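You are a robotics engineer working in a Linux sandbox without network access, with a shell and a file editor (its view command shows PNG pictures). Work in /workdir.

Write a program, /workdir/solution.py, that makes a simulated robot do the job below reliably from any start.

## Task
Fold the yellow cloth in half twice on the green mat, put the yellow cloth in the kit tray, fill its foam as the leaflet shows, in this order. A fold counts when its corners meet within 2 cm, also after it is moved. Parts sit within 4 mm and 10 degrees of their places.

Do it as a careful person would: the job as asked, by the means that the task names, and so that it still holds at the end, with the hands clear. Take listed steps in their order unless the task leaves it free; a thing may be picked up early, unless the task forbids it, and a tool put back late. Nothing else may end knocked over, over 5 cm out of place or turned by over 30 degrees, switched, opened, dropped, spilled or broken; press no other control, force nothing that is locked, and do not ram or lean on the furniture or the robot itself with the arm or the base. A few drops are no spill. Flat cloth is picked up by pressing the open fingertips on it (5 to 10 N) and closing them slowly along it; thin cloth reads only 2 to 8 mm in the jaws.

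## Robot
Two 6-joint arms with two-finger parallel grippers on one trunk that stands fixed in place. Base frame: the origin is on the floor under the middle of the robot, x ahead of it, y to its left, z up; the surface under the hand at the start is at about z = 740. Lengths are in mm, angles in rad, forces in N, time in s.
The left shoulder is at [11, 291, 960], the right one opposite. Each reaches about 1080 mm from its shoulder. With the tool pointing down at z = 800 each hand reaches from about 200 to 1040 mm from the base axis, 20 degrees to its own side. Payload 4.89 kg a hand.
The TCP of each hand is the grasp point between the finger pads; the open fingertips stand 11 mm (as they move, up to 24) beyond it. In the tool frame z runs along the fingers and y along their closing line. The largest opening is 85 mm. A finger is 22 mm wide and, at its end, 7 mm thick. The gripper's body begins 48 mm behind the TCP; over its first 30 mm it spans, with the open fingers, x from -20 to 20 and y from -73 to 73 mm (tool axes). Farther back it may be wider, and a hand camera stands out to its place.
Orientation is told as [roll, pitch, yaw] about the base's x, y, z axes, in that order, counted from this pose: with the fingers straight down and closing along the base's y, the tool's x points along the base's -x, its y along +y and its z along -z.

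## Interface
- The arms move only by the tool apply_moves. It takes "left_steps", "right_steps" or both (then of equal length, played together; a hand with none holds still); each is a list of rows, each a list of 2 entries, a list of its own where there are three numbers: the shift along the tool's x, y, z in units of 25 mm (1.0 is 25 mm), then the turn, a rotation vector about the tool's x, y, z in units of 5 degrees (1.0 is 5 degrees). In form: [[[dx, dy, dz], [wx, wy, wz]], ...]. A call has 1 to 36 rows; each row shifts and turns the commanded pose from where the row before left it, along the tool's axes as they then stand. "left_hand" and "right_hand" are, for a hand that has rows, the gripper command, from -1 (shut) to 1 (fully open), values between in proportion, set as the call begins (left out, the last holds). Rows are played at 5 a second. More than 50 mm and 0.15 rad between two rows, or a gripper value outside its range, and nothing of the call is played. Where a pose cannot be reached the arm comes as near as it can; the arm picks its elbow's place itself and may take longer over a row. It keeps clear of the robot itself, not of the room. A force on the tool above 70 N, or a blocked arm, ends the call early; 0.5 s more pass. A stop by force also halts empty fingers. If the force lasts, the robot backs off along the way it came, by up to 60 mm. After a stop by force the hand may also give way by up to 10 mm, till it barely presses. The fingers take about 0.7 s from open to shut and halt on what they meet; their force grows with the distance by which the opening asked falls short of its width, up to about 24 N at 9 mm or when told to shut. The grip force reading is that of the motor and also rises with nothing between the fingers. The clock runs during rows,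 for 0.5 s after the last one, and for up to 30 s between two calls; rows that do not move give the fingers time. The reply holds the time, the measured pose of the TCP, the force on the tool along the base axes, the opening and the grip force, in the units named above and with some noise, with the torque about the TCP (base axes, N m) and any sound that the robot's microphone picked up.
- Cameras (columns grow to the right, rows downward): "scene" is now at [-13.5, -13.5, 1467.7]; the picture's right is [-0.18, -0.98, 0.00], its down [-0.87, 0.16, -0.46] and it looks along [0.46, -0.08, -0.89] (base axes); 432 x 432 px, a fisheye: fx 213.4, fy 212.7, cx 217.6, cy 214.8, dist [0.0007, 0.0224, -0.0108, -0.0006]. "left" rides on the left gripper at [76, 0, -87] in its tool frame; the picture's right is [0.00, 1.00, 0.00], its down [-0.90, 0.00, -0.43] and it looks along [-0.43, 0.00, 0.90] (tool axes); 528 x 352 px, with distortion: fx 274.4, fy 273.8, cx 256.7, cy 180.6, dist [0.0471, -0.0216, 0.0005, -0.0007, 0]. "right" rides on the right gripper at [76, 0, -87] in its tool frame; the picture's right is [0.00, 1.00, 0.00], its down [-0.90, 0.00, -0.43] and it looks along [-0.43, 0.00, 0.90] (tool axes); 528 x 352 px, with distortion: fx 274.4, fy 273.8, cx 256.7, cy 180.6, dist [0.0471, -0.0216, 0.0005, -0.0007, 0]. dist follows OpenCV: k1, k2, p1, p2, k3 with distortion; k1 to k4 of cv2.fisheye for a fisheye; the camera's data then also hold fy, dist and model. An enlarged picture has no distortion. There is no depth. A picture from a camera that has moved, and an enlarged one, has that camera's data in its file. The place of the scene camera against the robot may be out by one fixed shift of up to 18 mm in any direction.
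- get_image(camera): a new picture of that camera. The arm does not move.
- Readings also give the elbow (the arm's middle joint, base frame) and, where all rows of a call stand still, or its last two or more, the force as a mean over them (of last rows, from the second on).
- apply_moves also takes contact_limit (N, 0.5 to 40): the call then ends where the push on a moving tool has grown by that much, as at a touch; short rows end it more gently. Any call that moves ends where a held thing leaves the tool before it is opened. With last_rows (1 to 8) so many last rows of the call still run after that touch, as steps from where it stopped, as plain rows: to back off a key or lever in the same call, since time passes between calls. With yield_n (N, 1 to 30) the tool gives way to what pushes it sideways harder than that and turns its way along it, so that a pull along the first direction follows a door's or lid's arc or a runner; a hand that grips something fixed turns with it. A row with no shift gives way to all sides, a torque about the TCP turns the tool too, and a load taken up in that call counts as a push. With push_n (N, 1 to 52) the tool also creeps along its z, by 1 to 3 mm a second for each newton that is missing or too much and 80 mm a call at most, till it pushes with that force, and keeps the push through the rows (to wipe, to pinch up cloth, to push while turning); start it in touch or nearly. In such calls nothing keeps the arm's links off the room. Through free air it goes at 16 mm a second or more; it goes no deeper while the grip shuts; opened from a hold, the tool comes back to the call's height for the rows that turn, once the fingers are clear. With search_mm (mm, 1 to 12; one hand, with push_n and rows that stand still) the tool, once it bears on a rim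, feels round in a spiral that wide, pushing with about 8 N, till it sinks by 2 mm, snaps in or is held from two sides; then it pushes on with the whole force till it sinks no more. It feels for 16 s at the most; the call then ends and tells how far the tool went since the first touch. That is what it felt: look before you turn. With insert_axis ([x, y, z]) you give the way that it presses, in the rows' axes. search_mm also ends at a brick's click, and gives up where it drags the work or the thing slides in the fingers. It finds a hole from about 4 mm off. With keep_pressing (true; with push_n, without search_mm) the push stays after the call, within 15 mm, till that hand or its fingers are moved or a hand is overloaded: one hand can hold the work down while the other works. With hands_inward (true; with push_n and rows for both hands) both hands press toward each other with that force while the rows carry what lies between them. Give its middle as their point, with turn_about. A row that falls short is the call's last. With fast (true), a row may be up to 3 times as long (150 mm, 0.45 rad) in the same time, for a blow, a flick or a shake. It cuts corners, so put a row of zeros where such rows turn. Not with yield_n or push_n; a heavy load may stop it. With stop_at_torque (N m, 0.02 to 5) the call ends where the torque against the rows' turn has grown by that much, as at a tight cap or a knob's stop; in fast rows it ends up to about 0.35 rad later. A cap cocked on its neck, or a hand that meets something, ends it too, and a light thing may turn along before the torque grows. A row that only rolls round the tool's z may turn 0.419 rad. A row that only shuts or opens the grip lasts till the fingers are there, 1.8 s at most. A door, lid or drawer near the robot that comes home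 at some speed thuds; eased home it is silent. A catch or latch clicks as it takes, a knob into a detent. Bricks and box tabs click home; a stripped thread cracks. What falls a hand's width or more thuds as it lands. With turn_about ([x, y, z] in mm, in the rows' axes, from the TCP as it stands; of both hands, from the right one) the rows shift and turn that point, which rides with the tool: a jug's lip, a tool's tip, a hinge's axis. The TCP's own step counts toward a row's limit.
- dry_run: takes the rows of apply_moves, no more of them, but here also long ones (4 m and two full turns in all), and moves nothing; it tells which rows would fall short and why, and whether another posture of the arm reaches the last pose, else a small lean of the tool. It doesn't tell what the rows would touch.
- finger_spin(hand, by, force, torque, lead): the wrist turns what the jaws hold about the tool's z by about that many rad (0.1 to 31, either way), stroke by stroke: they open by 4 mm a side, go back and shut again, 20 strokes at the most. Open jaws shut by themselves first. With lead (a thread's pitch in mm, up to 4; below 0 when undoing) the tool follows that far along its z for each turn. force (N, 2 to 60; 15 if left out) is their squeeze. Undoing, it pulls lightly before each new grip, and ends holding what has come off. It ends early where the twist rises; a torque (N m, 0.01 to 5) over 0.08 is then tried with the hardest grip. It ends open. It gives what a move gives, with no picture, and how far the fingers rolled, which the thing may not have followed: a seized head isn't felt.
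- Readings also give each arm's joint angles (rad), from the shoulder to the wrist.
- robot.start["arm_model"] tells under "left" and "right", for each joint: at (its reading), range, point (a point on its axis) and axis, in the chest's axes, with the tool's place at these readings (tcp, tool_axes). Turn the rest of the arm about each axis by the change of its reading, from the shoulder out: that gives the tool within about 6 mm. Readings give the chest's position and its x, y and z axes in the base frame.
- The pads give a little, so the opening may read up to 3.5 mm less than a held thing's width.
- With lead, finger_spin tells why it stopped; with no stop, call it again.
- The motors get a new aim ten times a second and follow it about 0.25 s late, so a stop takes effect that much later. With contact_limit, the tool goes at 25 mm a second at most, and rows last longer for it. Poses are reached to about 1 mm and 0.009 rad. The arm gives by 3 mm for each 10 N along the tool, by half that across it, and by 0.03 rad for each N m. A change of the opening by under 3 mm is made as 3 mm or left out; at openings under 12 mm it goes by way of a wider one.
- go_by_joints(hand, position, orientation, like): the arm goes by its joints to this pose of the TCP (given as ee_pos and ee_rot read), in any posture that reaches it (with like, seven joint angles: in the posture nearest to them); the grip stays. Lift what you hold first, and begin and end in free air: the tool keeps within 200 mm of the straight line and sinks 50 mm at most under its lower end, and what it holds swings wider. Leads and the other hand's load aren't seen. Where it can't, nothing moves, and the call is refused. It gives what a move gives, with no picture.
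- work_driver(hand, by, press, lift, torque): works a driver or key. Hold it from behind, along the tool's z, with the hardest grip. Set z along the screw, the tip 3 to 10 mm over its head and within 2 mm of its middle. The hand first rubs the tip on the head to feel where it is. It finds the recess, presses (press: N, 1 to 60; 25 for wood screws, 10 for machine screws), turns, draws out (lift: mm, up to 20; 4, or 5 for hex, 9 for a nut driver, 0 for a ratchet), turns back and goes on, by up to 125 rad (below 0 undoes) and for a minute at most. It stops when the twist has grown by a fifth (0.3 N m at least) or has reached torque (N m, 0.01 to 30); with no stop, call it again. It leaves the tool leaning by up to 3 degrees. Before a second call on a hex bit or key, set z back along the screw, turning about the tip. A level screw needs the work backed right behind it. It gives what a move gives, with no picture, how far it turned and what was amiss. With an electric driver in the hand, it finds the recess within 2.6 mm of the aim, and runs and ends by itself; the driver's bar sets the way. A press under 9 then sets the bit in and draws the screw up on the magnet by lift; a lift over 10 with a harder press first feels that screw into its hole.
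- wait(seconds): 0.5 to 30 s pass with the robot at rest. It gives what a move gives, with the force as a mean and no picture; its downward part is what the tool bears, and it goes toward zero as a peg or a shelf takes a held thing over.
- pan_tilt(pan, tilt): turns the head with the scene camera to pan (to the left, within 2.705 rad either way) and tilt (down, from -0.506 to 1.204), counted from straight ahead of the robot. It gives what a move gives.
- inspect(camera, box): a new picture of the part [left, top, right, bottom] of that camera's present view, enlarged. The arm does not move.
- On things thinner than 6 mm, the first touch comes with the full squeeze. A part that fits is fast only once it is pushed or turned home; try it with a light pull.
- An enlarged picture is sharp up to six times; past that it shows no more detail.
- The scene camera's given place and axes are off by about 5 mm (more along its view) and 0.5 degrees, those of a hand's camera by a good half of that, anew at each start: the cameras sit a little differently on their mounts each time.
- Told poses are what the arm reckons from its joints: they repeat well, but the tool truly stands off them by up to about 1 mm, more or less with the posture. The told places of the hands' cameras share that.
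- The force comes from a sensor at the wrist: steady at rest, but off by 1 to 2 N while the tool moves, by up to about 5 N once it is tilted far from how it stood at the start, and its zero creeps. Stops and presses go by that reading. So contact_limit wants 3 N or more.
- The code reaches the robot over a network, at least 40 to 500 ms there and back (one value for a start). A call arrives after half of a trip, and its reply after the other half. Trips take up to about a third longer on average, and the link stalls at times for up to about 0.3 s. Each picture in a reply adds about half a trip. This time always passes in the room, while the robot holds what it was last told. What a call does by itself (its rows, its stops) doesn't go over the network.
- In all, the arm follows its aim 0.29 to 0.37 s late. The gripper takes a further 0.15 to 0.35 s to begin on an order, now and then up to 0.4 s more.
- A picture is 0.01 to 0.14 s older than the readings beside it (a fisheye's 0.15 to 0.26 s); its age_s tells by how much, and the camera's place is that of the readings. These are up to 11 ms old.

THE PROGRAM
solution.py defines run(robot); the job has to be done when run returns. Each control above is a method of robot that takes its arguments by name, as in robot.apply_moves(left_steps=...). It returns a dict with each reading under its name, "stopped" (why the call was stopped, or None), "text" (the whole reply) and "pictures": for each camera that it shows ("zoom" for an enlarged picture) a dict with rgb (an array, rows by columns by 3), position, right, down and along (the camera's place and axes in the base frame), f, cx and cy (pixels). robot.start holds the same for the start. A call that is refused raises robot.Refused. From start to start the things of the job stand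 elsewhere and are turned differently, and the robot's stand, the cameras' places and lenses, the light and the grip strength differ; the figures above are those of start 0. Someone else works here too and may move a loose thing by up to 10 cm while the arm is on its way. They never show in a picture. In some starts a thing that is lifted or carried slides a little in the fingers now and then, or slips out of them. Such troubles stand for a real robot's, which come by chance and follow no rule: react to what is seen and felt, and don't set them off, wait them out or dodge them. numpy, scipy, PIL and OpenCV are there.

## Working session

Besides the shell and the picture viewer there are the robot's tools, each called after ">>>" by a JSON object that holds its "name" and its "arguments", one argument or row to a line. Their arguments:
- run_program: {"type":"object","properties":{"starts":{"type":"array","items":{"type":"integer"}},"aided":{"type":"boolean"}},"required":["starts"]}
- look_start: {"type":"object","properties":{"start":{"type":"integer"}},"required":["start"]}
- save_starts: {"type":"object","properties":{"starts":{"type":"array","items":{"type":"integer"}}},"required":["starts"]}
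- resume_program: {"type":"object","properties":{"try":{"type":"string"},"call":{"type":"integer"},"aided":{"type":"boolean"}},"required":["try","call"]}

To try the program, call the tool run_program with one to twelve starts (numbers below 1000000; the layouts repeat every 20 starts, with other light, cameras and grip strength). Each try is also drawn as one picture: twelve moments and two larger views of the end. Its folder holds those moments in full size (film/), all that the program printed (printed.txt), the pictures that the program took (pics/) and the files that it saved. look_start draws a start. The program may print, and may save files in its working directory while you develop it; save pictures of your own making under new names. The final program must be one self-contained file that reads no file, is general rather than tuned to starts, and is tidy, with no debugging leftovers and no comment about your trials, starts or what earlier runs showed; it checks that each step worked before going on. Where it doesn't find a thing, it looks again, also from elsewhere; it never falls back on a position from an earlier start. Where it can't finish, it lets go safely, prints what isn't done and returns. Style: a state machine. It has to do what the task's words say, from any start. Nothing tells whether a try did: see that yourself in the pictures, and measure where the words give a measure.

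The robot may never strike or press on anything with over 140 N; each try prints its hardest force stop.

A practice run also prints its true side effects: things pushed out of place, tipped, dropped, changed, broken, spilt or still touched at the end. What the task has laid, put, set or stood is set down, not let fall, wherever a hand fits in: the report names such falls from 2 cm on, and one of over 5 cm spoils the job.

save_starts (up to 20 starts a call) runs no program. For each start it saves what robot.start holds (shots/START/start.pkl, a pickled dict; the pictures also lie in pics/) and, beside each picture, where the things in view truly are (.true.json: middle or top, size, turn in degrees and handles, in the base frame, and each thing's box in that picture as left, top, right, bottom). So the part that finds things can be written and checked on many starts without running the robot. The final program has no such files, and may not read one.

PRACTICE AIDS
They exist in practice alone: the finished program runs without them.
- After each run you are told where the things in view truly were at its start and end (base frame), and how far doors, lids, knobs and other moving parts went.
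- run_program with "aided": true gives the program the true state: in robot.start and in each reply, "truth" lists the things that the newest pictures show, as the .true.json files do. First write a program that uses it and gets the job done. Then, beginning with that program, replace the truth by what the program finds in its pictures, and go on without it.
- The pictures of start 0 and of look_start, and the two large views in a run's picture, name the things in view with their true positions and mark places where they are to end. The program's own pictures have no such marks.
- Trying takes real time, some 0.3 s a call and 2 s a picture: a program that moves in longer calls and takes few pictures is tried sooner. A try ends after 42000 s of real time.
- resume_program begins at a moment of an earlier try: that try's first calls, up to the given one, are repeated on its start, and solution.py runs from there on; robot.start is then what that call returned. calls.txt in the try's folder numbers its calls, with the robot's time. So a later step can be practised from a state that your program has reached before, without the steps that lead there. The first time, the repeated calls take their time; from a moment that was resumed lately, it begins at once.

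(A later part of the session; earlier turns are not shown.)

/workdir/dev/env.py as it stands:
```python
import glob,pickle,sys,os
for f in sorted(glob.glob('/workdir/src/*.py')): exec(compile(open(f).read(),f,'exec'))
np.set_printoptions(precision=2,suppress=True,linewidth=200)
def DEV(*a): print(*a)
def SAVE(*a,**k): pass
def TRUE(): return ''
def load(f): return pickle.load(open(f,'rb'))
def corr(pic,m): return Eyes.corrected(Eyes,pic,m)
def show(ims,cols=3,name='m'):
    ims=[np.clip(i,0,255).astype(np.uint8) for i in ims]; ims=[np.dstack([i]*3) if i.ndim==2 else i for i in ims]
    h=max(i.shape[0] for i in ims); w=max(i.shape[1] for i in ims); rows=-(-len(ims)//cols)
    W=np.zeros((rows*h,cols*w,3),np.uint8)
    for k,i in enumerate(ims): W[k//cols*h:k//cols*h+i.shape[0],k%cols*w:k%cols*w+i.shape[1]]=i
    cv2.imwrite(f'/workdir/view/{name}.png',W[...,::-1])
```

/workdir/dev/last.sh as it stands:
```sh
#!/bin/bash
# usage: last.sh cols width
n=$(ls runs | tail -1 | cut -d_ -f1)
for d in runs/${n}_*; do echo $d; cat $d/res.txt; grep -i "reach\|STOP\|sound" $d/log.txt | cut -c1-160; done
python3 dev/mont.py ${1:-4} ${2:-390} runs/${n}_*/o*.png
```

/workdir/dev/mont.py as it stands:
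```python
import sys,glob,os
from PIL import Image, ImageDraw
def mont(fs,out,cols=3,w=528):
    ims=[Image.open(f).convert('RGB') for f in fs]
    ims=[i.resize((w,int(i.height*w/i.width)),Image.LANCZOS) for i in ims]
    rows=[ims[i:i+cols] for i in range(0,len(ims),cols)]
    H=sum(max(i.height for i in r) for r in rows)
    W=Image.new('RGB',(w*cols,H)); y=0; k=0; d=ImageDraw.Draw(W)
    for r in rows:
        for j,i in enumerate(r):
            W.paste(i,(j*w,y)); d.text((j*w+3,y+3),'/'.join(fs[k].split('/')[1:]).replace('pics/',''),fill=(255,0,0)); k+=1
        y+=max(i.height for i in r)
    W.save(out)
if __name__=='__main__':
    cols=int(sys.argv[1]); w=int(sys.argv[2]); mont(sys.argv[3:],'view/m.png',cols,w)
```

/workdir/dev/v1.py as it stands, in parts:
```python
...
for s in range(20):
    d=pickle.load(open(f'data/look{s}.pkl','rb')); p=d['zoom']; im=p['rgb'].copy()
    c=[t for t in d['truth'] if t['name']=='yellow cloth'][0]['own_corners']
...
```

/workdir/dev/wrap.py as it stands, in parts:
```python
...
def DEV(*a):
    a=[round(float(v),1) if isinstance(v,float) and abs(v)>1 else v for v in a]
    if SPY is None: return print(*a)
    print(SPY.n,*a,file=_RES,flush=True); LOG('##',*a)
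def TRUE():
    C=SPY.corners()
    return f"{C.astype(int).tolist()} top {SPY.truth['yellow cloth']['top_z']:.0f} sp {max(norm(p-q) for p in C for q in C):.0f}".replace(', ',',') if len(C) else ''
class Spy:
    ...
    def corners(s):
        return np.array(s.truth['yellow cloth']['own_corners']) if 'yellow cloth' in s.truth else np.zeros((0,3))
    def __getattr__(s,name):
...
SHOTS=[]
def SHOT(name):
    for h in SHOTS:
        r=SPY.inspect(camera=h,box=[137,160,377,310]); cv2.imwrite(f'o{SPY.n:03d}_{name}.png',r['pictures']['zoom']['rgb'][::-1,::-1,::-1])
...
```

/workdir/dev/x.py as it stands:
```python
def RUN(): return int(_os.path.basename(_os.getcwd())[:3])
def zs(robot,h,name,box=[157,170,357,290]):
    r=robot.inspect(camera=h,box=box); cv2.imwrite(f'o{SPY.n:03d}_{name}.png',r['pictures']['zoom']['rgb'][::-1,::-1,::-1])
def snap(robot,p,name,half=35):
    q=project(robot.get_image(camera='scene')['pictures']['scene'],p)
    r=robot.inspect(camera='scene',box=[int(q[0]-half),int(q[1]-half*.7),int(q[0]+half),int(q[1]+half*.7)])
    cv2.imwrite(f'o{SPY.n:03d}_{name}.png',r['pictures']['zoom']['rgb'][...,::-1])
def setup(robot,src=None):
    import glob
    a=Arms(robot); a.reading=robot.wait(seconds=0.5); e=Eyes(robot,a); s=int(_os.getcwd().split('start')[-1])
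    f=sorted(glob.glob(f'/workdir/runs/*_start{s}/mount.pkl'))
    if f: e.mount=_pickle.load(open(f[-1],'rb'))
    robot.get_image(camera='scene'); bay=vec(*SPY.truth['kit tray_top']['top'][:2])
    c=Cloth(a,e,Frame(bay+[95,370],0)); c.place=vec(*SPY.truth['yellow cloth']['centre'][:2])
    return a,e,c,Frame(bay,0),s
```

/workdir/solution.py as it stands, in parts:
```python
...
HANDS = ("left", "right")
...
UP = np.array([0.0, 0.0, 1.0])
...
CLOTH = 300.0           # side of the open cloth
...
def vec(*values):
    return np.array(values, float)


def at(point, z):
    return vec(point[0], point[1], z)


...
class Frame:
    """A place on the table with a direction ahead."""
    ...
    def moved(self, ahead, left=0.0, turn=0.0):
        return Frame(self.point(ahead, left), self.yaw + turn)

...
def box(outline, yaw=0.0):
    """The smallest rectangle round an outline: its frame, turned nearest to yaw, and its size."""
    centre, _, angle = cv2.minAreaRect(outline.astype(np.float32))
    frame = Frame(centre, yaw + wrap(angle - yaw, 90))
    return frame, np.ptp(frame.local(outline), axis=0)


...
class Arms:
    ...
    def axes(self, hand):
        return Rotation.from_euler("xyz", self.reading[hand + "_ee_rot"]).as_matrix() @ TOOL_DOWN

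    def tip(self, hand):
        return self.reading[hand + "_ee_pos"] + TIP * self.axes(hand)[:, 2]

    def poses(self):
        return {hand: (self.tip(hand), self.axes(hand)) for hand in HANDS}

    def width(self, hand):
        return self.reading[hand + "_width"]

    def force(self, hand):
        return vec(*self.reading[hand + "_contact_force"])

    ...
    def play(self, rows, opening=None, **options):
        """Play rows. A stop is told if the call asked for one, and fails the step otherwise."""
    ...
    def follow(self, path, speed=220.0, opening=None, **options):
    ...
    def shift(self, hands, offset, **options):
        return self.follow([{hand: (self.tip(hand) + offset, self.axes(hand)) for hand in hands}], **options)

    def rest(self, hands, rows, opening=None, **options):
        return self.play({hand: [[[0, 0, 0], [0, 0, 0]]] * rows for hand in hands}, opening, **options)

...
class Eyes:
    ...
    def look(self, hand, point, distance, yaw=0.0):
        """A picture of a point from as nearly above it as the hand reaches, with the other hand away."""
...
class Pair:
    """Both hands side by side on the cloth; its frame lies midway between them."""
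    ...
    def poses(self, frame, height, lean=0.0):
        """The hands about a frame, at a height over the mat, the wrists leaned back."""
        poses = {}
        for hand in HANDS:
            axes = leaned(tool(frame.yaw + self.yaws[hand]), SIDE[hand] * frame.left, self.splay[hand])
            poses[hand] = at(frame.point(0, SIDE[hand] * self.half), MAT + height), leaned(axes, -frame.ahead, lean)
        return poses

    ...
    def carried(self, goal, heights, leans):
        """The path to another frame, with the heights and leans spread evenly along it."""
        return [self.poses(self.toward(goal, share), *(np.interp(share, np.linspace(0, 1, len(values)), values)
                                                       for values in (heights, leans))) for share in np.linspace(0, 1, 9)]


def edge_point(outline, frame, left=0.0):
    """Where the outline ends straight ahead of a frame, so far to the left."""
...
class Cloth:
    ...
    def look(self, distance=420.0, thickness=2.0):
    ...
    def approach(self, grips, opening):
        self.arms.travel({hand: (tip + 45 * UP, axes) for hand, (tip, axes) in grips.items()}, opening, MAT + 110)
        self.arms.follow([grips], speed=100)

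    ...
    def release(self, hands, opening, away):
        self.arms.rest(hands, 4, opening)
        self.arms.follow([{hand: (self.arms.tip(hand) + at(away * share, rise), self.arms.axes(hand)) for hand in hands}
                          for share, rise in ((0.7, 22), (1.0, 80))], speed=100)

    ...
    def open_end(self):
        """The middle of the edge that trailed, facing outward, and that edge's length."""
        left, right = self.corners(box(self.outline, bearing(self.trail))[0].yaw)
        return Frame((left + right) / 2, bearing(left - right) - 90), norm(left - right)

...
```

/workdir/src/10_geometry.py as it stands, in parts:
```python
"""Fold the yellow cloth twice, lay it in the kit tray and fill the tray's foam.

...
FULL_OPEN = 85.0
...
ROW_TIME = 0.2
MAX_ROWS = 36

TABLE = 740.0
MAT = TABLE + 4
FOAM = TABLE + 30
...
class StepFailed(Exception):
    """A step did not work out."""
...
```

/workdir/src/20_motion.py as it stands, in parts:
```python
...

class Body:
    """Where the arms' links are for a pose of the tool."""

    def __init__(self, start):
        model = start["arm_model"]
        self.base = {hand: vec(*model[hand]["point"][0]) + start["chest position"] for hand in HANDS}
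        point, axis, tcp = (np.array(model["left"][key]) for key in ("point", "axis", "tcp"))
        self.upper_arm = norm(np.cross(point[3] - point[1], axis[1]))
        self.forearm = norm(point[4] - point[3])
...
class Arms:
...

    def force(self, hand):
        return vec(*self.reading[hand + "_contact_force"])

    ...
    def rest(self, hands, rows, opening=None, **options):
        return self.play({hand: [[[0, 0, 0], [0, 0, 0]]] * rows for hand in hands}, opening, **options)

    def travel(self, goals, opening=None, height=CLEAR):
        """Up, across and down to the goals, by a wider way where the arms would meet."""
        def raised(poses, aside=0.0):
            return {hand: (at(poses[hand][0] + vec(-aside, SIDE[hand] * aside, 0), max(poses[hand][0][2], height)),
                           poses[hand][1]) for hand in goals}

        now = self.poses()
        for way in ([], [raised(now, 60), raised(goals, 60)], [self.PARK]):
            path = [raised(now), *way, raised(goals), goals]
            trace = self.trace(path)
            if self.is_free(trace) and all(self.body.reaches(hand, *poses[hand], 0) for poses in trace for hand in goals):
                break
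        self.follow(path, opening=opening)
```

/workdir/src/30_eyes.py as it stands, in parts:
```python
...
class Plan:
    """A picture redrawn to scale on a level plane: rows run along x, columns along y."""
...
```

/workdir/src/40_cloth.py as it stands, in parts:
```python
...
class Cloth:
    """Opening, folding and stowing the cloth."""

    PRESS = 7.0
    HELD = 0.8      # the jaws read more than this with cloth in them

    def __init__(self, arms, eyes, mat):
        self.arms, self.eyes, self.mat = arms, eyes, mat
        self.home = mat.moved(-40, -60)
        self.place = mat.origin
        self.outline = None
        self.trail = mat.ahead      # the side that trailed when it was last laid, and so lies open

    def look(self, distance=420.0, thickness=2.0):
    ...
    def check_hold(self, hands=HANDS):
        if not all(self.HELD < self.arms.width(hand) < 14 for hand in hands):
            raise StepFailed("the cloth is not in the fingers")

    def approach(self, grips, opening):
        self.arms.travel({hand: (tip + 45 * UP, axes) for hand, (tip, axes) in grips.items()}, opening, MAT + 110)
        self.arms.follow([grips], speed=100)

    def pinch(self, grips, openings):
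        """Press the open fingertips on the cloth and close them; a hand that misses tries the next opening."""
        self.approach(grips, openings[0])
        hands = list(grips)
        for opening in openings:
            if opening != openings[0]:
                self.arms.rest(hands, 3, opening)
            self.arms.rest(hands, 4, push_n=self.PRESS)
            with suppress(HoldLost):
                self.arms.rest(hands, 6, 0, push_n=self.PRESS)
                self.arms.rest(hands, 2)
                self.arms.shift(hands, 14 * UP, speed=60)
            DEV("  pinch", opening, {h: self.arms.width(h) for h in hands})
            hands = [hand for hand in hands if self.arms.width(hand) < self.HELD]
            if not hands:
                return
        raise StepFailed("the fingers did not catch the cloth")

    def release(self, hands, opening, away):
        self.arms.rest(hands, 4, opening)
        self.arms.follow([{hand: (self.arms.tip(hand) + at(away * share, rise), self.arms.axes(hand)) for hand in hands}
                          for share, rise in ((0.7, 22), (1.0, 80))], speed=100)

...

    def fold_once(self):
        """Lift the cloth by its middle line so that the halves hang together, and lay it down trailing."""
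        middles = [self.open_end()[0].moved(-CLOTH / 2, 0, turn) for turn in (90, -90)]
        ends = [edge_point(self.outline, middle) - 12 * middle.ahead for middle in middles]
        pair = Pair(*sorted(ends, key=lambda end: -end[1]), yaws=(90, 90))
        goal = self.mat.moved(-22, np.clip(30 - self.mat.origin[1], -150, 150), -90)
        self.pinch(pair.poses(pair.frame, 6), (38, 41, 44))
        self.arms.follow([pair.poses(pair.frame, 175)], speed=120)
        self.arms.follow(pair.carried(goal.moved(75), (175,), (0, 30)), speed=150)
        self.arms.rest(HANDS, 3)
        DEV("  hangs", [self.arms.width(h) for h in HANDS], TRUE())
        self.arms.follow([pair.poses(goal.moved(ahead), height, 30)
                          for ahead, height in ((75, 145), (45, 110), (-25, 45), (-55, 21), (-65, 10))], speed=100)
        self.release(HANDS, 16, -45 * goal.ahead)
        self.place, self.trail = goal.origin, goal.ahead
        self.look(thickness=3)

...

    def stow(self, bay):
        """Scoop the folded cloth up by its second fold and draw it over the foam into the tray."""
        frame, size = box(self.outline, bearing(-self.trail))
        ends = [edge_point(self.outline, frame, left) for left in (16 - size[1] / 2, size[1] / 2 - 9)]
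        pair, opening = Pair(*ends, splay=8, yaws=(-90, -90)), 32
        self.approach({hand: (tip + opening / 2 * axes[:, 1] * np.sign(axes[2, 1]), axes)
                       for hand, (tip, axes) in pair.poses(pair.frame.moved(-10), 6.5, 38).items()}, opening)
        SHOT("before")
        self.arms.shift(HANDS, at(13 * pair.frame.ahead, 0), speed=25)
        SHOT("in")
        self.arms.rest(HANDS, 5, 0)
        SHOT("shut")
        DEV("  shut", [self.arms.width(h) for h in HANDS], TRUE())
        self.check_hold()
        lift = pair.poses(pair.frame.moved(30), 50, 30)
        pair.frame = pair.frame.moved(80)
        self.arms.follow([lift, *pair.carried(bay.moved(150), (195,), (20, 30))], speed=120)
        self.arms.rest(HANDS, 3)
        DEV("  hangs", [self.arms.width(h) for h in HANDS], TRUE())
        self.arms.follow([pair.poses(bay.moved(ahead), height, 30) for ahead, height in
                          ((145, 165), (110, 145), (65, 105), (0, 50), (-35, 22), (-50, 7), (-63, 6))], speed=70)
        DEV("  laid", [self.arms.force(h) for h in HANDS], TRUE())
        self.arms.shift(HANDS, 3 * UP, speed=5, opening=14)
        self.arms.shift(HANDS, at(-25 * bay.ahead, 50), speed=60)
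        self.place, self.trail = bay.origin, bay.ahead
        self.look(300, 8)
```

View /workdir/view/m.png

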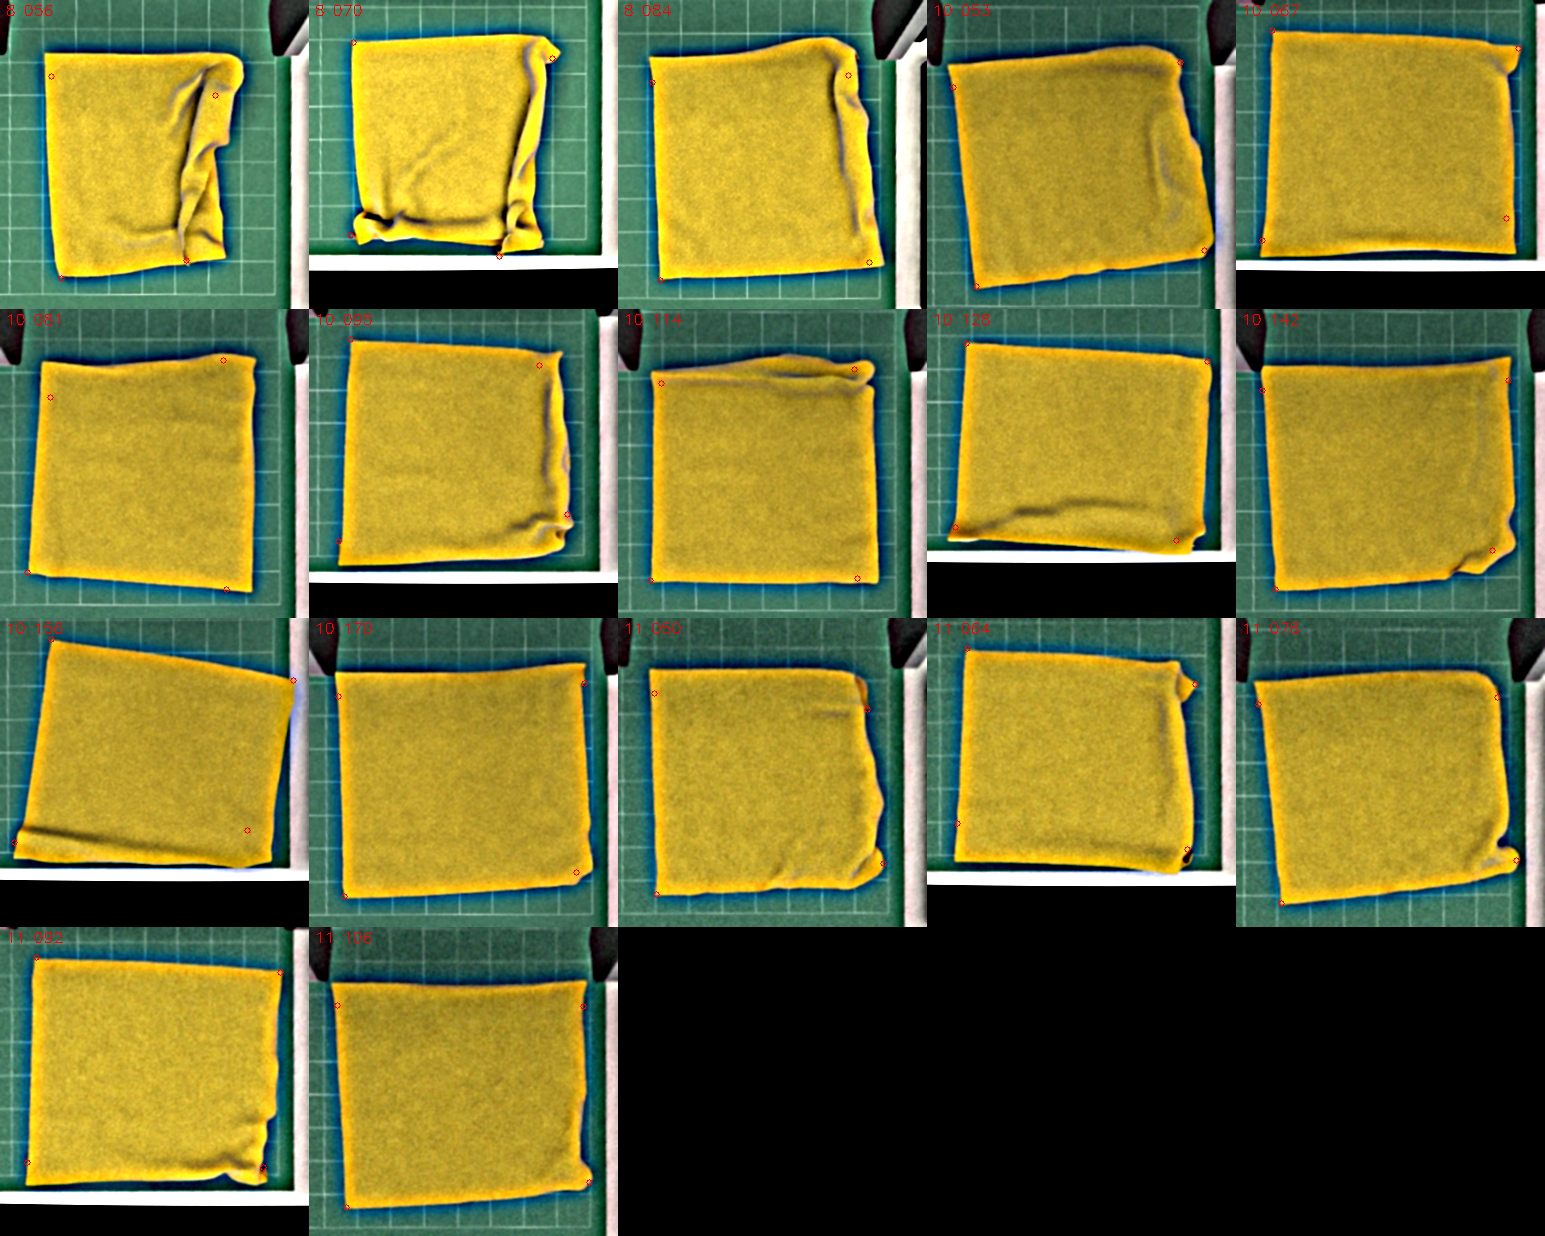

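```bash
cd /workdir
cat > /tmp/a.py <<'E'
exec(open('/workdir/dev/env.py').read())
ims=[]
for s in range(20):
    D=load(f'data/look{s}.pkl'); t=[t for t in D['truth'] if t['name']=='yellow cloth'][0]; C=np.array(t['own_corners'])
    plan=Plan(D['left'],t['centre'],160,MAT+2,1.1); o=np.clip(plan.rgb,0,255).astype(np.uint8).copy()
    for q in C: cv2.circle(o,tuple(int(round(v)) for v in ((q[:2]-plan.origin)/plan.step)[::-1]),4,(255,0,0),2)
    o=o[::-1,::-1].copy(); cv2.putText(o,f"{s} {int(t['centre'][0])},{int(t['centre'][1])}",(5,15),0,0.5,(255,0,0)); ims.append(o)
show(ims,5)
E
python3 /tmp/a.py
```

```text
(no output)
```

View /workdir/view/m.png

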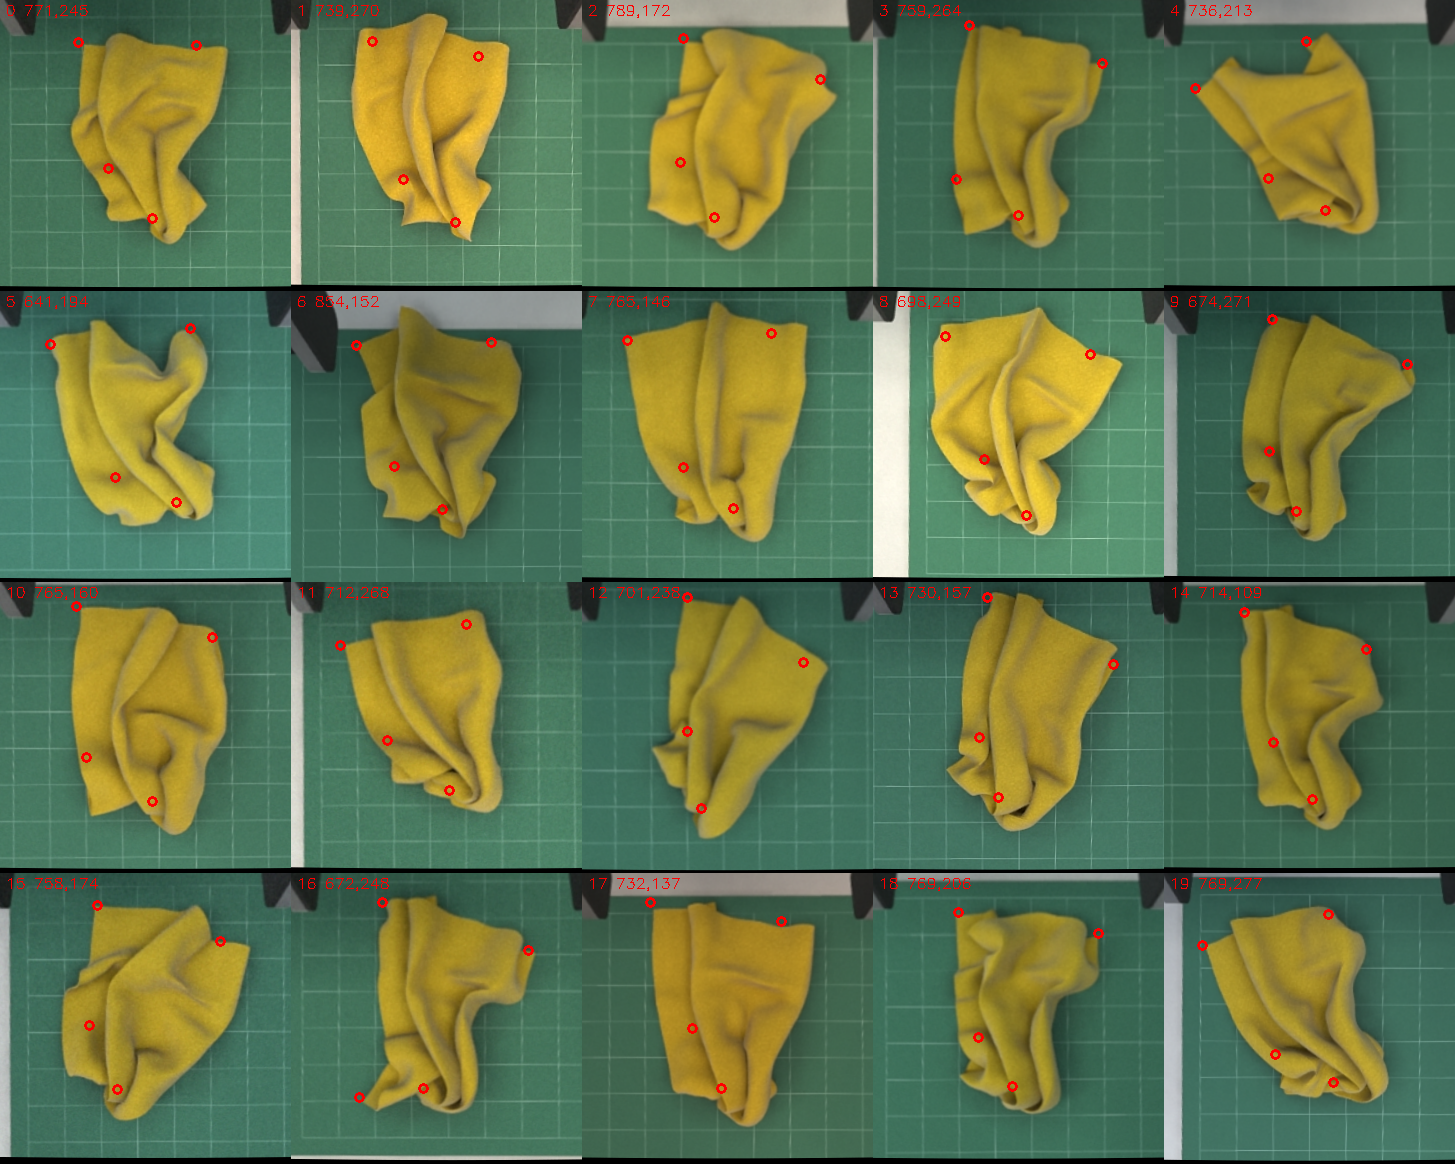

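```bash
cd /workdir && cat > dev/k2.py <<'E'
def retract(w): return 13*(max(w-12,0)/73)**2.15
def step(a,hands,dz,opening=None,n=2):
    rows={h:[[(a.axes(h).T@(dz[h]*UP)/25).tolist(),[0,0,0]]]+[[[0,0,0],[0,0,0]]]*n for h in hands}
    with suppress(HoldLost): a.play(rows,opening)
def gentle(a,c,grips,op,f,ends):
    hands=list(grips)
    c.approach({h:(at(p,MAT+5-retract(op)),R) for h,(p,R) in grips.items()},op); a.rest(hands,2)
    zero={h:a.force(h)[2] for h in hands}
    def F(h): return a.force(h)[2]-zero[h]
    def log(t): DEV(t,*[f"z{a.tip(h)[2]-MAT+retract(a.width(h)):.1f} F{F(h):.1f} w{a.width(h)} g{a.reading[h+'_grasp_force']} |" for h in hands])
    for k in range(7):
        step(a,hands,{h:-2.5 if k==0 else (F(h)-f)/3.3 for h in hands}); log('down')
        if all(abs(F(h)-f)<1 for h in hands): break
    w=op
    for o in [o for o in (44,37,26) if o<op-3]+ends:
        step(a,hands,{h:(F(h)-f)/5+retract(w)-retract(o) for h in hands},o,3); w=o; log(o)
def run(robot):
    a,e,c,bay,s=setup(robot); SHOTS[:]=HANDS
    c.trail=vec(-1,0); c.look()
    middles = [c.open_end()[0].moved(-CLOTH / 2, 0, turn) for turn in (90, -90)]
    ends = [edge_point(c.outline, middle) - 12 * middle.ahead for middle in middles]
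    pair = Pair(*sorted(ends, key=lambda end: -end[1]), yaws=(90, 90))
    gentle(a,c,pair.poses(pair.frame,0),40,3,[10,6.6,3.3,0])
    goal = c.mat.moved(-22, np.clip(60 - c.mat.origin[1], -110, 110), -90)
    a.follow([pair.poses(pair.frame, 175)], speed=120)
    a.follow(pair.carried(goal.moved(135), (175,150), (0, 30)), speed=150); a.rest(HANDS,3); DEV('hangs',TRUE())
    a.follow([pair.poses(goal.moved(x),z,30) for x,z in ((135,140),(95,127),(55,108),(20,80),(-10,45),(-30,20),(-45,10),(-70,9))],speed=90)
    c.release(HANDS, 16, -45 * goal.ahead); c.place=goal.origin; c.look(thickness=3)
    frame = box(c.outline, c.mat.yaw - 90)[0]
    middle = Frame(np.mean(c.corners(frame.yaw), 0), frame.yaw)
    hems, fold = edge_point(c.outline, middle), edge_point(c.outline, middle.moved(0, 0, 180)); out=frame.ahead
    DEV('once folded',hems,fold)
    pair = Pair(fold + 10 * out, hems - 8*out, splay=(3, 3))
    gentle(a,c,pair.poses(pair.frame,0),42,3,[13,10,6.6,3.3]); SHOT('held')
    a.shift(HANDS,25*UP,speed=60); SHOT('up'); DEV(TRUE())
E
cat src/*.py dev/x.py dev/k2.py dev/wrap.py > solution.py
```

```text
(no output)
```

>>> {"name": "resume_program", "arguments": {
  "try": "035_start3",
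  "call": 109,
  "aided": true
}}

```text
start 3: the program ran to its end; ended at 334 s after 44 calls; force stops 0; side effects: microfibre is still touched; picture: runs/053_start3/film.png
truly, at the start (base frame, mm): yellow cloth middle [759.0, 264.0, 759.0], its own corners [[721.0, 332.0, 761.0], [681.0, 264.0, 745.0], [849.0, 171.0, 746.0], [891.0, 317.0, 745.0]], 32% lying open; green mat top [725.0, 180.0, 744.0], turned 90.0 degrees; kit tray top [630.0, -190.0, 744.0], turned -90.0 degrees; blue spray bottle middle [647.0, -431.0, 789.0], turned -131.0 degrees; red primer bottle middle [664.0, -379.0, 774.0], turned -6.0 degrees; green wax tube middle [808.0, -374.0, 780.0], turned 58.0 degrees; pocket squeegee middle [559.0, -345.0, 789.0], turned -90.0 degrees; felt block middle [470.0, -422.0, 770.0], turned -134.0 degrees; kit tray middle [680.0, -190.0, 755.0], turned -90.0 degrees
truly, at the end (base frame, mm): yellow cloth middle [706.0, 76.0, 752.0], its own corners [[560.0, 14.0, 746.0], [577.0, 14.0, 747.0], [831.0, 7.0, 748.0], [854.0, 11.0, 753.0]], 47% lying open; green mat top [725.0, 180.0, 744.0], turned 90.0 degrees; kit tray top [630.0, -190.0, 744.0], turned -90.0 degrees; green wax tube middle [808.0, -374.0, 780.0], turned 58.0 degrees; kit tray middle [680.0, -190.0, 755.0], turned -90.0 degrees; cleaning kit leaflet middle [984.0, -285.0, 873.0], turned -90.0 degrees
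```

```bash
cd /workdir && bash dev/last.sh 3 450
```

```text
runs/053_start3
5 look 77492 [264. 305.] 0.4696269929409027 [[580,-31,745],[811,-26,749],[810,264,745],[579,268,745]] top 760 sp 375
9 down z2.6 F-0.2 w40.3 g0.1 | z2.9 F0.3 w40.3 g0.1 |
10 down z2.1 F0.3 w40.3 g0.1 | z2.0 F0.4 w40.3 g0.1 |
11 down z1.8 F1.8 w40.3 g0.2 | z1.6 F1.5 w40.3 g0.1 |
12 down z1.8 F2.3 w40.3 g0.2 | z1.5 F2.5 w40.3 g0.0 |
13 26 z1.6 F3.2 w24.0 g1.5 | z1.6 F3.1 w24.5 g1.3 |
14 10 z1.9 F3.6 w7.7 g1.0 | z1.9 F3.4 w7.9 g1.7 |
15 6.6 z1.9 F3.6 w7.7 g1.4 | z1.6 F2.8 w7.2 g0.1 |
16 3.3 z1.9 F3.1 w2.9 g12.8 | z1.5 F2.7 w2.4 g16.1 |
17 0 z1.9 F3.3 w2.9 g12.5 | z1.5 F2.5 w2.4 g16.5 |
20 hangs [[557,-73,762],[561,-70,771],[849,-77,765],[854,-81,762]] top 905 sp 297
26 look 44744 [303. 152.] 0.0 [[557,6,745],[558,11,747],[849,9,749],[856,5,750]] top 757 sp 299
26 once folded [705.5   2. ] [705.5 151. ]
30 down z3.3 F-0.3 w42.0 g0.0 | z3.2 F0.8 w41.5 g0.0 |
31 down z2.1 F1.3 w42.0 g0.1 | z2.8 F1.4 w41.5 g0.3 |
32 down z2.1 F1.6 w42.0 g0.5 | z2.8 F1.6 w41.5 g0.6 |
33 down z2.0 F2.5 w42.0 g0.4 | z2.7 F2.8 w41.5 g0.6 |
34 37 z1.9 F4.2 w35.5 g1.2 | z2.6 F3.6 w35.3 g0.6 |
35 26 z1.9 F2.8 w25.7 g1.6 | z2.7 F2.7 w25.2 g0.9 |
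36 13 z2.1 F2.8 w12.5 g1.0 | z2.6 F3.0 w12.5 g0.0 |
37 10 z2.0 F2.8 w10.3 g3.9 | z2.5 F2.5 w9.1 g0.6 |
38 6.6 z2.0 F2.6 w7.9 g14.4 | z2.4 F2.8 w4.8 g0.0 |
39 3.3 z2.2 F3.0 w6.5 g22.4 | z2.4 F2.0 w2.9 g2.3 |
44 [[560,14,746],[577,14,747],[831,7,748],[854,11,753]] top 783 sp 294
```

View /workdir/view/m.png

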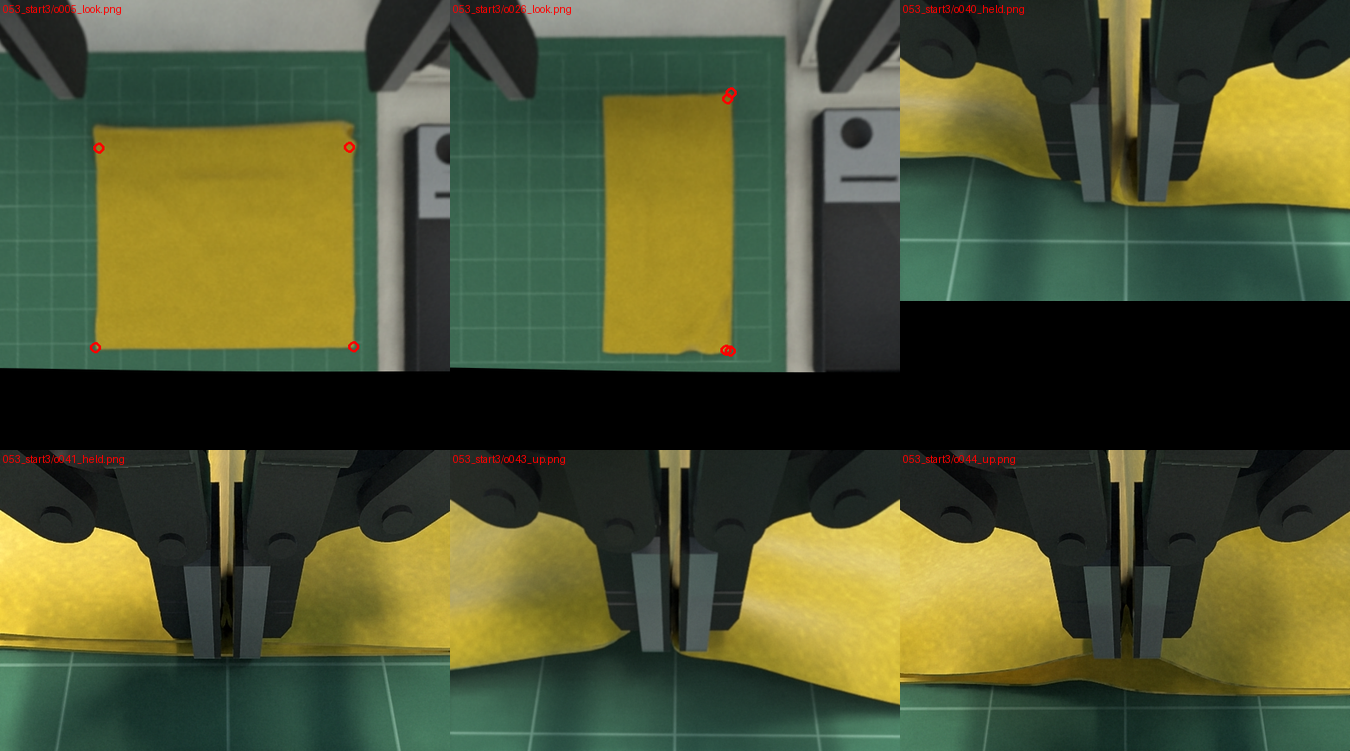

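```bash
cd /workdir
python3 - <<'E'
s=open('src/20_motion.py').read()
s=s.replace('''    def travel(self''','''    def nudge(self, offsets, opening=None, rests=2):
        """Shift each hand a little and wait for steady readings."""
        with suppress(HoldLost):
            self.play({hand: [[(self.axes(hand).T @ offset / 25).tolist(), [0, 0, 0]]] + [STILL] * rests
                       for hand, offset in offsets.items()}, opening)

    def travel(self''')
s=s.replace("[[[0, 0, 0], [0, 0, 0]]] * rows","[STILL] * rows")
s=s.replace('''    def force(self''','''    def squeeze(self, hand):
        return self.reading[hand + "_grasp_force"]

    def force(self''')
s=s.replace('''class Body:''','''def drawn_back(opening):
    """How far the fingertips stand behind their shut place."""
    return 13 * (max(opening - 12, 0) / (FULL_OPEN - 12)) ** 2.15


class Body:''')
open('src/20_motion.py','w').write(s)
s=open('src/10_geometry.py').read()
s=s.replace("MAX_ROWS = 36\n","MAX_ROWS = 36\nSTILL = [[0, 0, 0], [0, 0, 0]]\nSTIFFNESS = 3.3         # of the arm along the tool, N/mm\n")
open('src/10_geometry.py','w').write(s)
s=open('src/40_cloth.py').read()
i=s.index('    def pinch('); j=s.index('    def release(')
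s=s[:i]+'''    def bear(self, hands, offset, opening=None):
        """Move the fingertips a little along the cloth and even out their press on it."""
        excess = {hand: self.arms.force(hand)[2] - self.unloaded[hand] - self.PRESS for hand in hands}
        self.arms.nudge({hand: offset + excess[hand] / STIFFNESS * UP for hand in hands}, opening, 3)
        return max(abs(self.arms.force(hand)[2] - self.unloaded[hand] - self.PRESS) for hand in hands)

    def press(self, grips, opening):
        """Set the open fingertips on the cloth, lightly: hard pressed layers catch in each other."""
        self.approach({hand: (tip - drawn_back(opening) * UP, axes) for hand, (tip, axes) in grips.items()}, opening)
        if not any(self.bear(grips, 0) < 1 for _ in range(12)):
            raise StepFailed("the fingertips do not rest on the cloth")

    def pinch(self, grips, openings):
        """Close the pressing fingertips step by step; a hand that misses tries the next opening."""
        for opening in openings:
            self.press(grips, opening)
            hands = list(grips)
            for step in (step for step in (62, 56, 50, 44, 37, 26, 13, 8, 3, 0) if step < opening - 2):
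                self.bear(hands, (drawn_back(opening) - drawn_back(step)) * UP, step)
                opening, hands = step, [hand for hand in hands if step > 13 or self.arms.squeeze(hand) < self.SQUEEZE]
                if not hands:
                    break
            DEV("  pinch", {h: (self.arms.width(h), self.arms.squeeze(h)) for h in grips})
            self.arms.nudge({hand: 8 * UP for hand in grips})
            grips = {hand: grips[hand] for hand in grips if self.arms.width(hand) < self.HELD}
            if not grips:
                return
        raise StepFailed("the fingers did not catch the cloth")

'''+s[j:]
s=s.replace('''        self.arms.follow([grips], speed=100)
''','''        self.arms.rest(grips, 2)
        self.unloaded.update({hand: self.arms.force(hand)[2] for hand in grips})
        self.arms.follow([grips], speed=100)
''')
s=s.replace("    PRESS = 7.0\n","    PRESS = 3.0\n    SQUEEZE = 4.5\n").replace("        self.outline = None\n","        self.outline = None\n        self.unloaded = {}\n")
i=s.index('    def fold_once('); j=s.index('    def stow(')
s=s[:i]+'''    def lay_folded(self, pair, goal, low):
        """Lift a pinched middle line till the halves hang together, and lay them down trailing."""
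        self.arms.follow([pair.poses(pair.frame, 175, 10)], speed=120)
        self.arms.follow(pair.carried(goal.moved(135), (175, 150), (10, 30)), speed=150)
        self.arms.rest(HANDS, 3)
        DEV("  hangs", [self.arms.width(h) for h in HANDS], TRUE())
        self.check_hold()
        self.arms.follow([pair.poses(goal.moved(ahead), height, 30) for ahead, height in
                          ((135, 140), (95, 127), (55, 108), (20, 80), (-10, 45), (-30, 22), (-45, low + 1), (-70, low))], speed=90)
        self.release(HANDS, 16, -45 * goal.ahead)
        self.place, self.trail = goal.origin, goal.ahead

    def fold_once(self):
        middles = [self.open_end()[0].moved(-CLOTH / 2, 0, turn) for turn in (90, -90)]
        ends = [edge_point(self.outline, middle) - 12 * middle.ahead for middle in middles]
        pair = Pair(*sorted(ends, key=lambda end: -end[1]), yaws=(90, 90))
        self.pinch(pair.poses(pair.frame, 3), (39, 42, 45))
        self.lay_folded(pair, self.mat.moved(-22, max(30 - self.mat.origin[1], -110), -90), 9)
        self.look(thickness=3)

    def fold_twice(self):
        """A pinch takes the top layer only, so that is first slid toward the fold till the lower hem lies bare."""
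        middle = self.open_end()[0]
        hems, fold = edge_point(self.outline, middle), edge_point(self.outline, middle.moved(0, 0, 180))
        out = middle.ahead
        pair = Pair(fold + 42 * out, hems - 7 * out, splay=(11, 8))
        self.press({"left": pair.poses(pair.frame, 6)["left"]}, 44)
        SHOT("pressed")
        for _ in range(3):
            self.bear(["left"], at(-4 * out, 0))
        DEV("  slid", TRUE())
        self.pinch({"right": pair.poses(pair.frame, 4)["right"]}, (41, 44))
        SHOT("F")
        self.arms.nudge({"left": 15 * UP, "right": -6 * UP})
        pair = Pair(fold + 6 * out, hems - 7 * out, splay=(3, 8))
        self.pinch({"left": pair.poses(pair.frame, 4)["left"]}, (39, 42, 45))
        SHOT("M"); DEV("  held", TRUE())
        self.lay_folded(pair, Frame(pair.frame.origin, self.mat.yaw).moved(-50), 11)
        self.look(300, 8)

'''+s[j:]
open('src/40_cloth.py','w').write(s)
E
cat > dev/k3.py <<'E'
def run(robot):
    a,e,c,bay,s=setup(robot); SHOTS[:]=HANDS
    c.trail=vec(0,-1); c.look(thickness=3); c.fold_twice()
E
cat src/*.py dev/x.py dev/k3.py dev/wrap.py > solution.py
```

```text
(no output)
```

>>> {"name": "resume_program", "arguments": {
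  "try": "053_start3",
  "call": 135,
  "aided": true
}}

```text
start 3: the program crashed; ended at 381 s after 48 calls; force stops 0; side effects: microfibre is still touched; picture: runs/054_start3/film.png
truly, at the start (base frame, mm): yellow cloth middle [759.0, 264.0, 759.0], its own corners [[721.0, 332.0, 761.0], [681.0, 264.0, 745.0], [849.0, 171.0, 746.0], [891.0, 317.0, 745.0]], 32% lying open; green mat top [725.0, 180.0, 744.0], turned 90.0 degrees; kit tray top [630.0, -190.0, 744.0], turned -90.0 degrees; blue spray bottle middle [647.0, -431.0, 789.0], turned -131.0 degrees; red primer bottle middle [664.0, -379.0, 774.0], turned -6.0 degrees; green wax tube middle [808.0, -374.0, 780.0], turned 58.0 degrees; pocket squeegee middle [559.0, -345.0, 789.0], turned -90.0 degrees; felt block middle [470.0, -422.0, 770.0], turned -134.0 degrees; kit tray middle [680.0, -190.0, 755.0], turned -90.0 degrees
truly, at the end (base frame, mm): yellow cloth middle [707.0, 74.0, 753.0], its own corners [[564.0, 8.0, 746.0], [588.0, 5.0, 746.0], [820.0, -5.0, 747.0], [847.0, 3.0, 753.0]], 47% lying open; green mat top [725.0, 180.0, 744.0], turned 90.0 degrees; kit tray top [630.0, -190.0, 744.0], turned -90.0 degrees; green wax tube middle [808.0, -374.0, 780.0], turned 58.0 degrees; pocket squeegee middle [559.0, -345.0, 789.0], turned -90.0 degrees; kit tray middle [680.0, -190.0, 755.0], turned -90.0 degrees; cleaning kit leaflet middle [984.0, -285.0, 873.0], turned -90.0 degrees
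Traceback (most recent call last):
  File "solution.py", line 810, in run
    _run(SPY)
    ~~~~^^^^^
  File "solution.py", line 752, in run
    c.trail=vec(0,-1); c.look(thickness=3); c.fold_twice()
                                            ~~~~~~~~~~~~^^
  File "solution.py", line 705, in fold_twice
    self.lay_folded(pair, Frame(pair.frame.origin, self.mat.yaw).moved(-50), 11)
    ~~~~~~~~~~~~~~~^^^^^^^^^^^^^^^^^^^^^^^^^^^^^^^^^^^^^^^^^^^^^^^^^^^^^^^^^^^^^
  File "solution.py", line 670, in lay_folded
    self.arms.follow([pair.poses(pair.frame, 175, 10)], speed=120)
    ~~~~~~~~~~~~~~~~^^^^^^^^^^^^^^^^^^^^^^^^^^^^^^^^^^^^^^^^^^^^^^
  File "solution.py", line 271, in follow
    return self.play(rows, opening, **options)
           ~~~~~~~~~^^^^^^^^^^^^^^^^^^^^^^^^^^
  File "solution.py", line 255, in play
    raise HoldLost(self.reading["stopped"])
<run_path>.HoldLost: stopped in row 4 (left hand): the held thing left the tool; the commanded pose is now the measured one
```

```bash
cd /workdir && bash dev/last.sh 4 390
```

```text
runs/054_start3
5 look 44774 [304. 152.] 0.0 [[557,6,745],[558,11,747],[849,9,749],[856,5,750]] top 757 sp 299
18   slid [[558,6,745],[562,15,747],[846,14,748],[856,5,752]] top 757 sp 298
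30   pinch {'right': (1.7, 38.3)}
44   pinch {'left': (9.1, 5.8)}
47   held [[564,8,746],[578,16,747],[838,11,748],[847,3,753]] top 766 sp 283
     STOP stopped in row 4 (left hand): the held thing left the tool; the commanded pose is now the measured one
```

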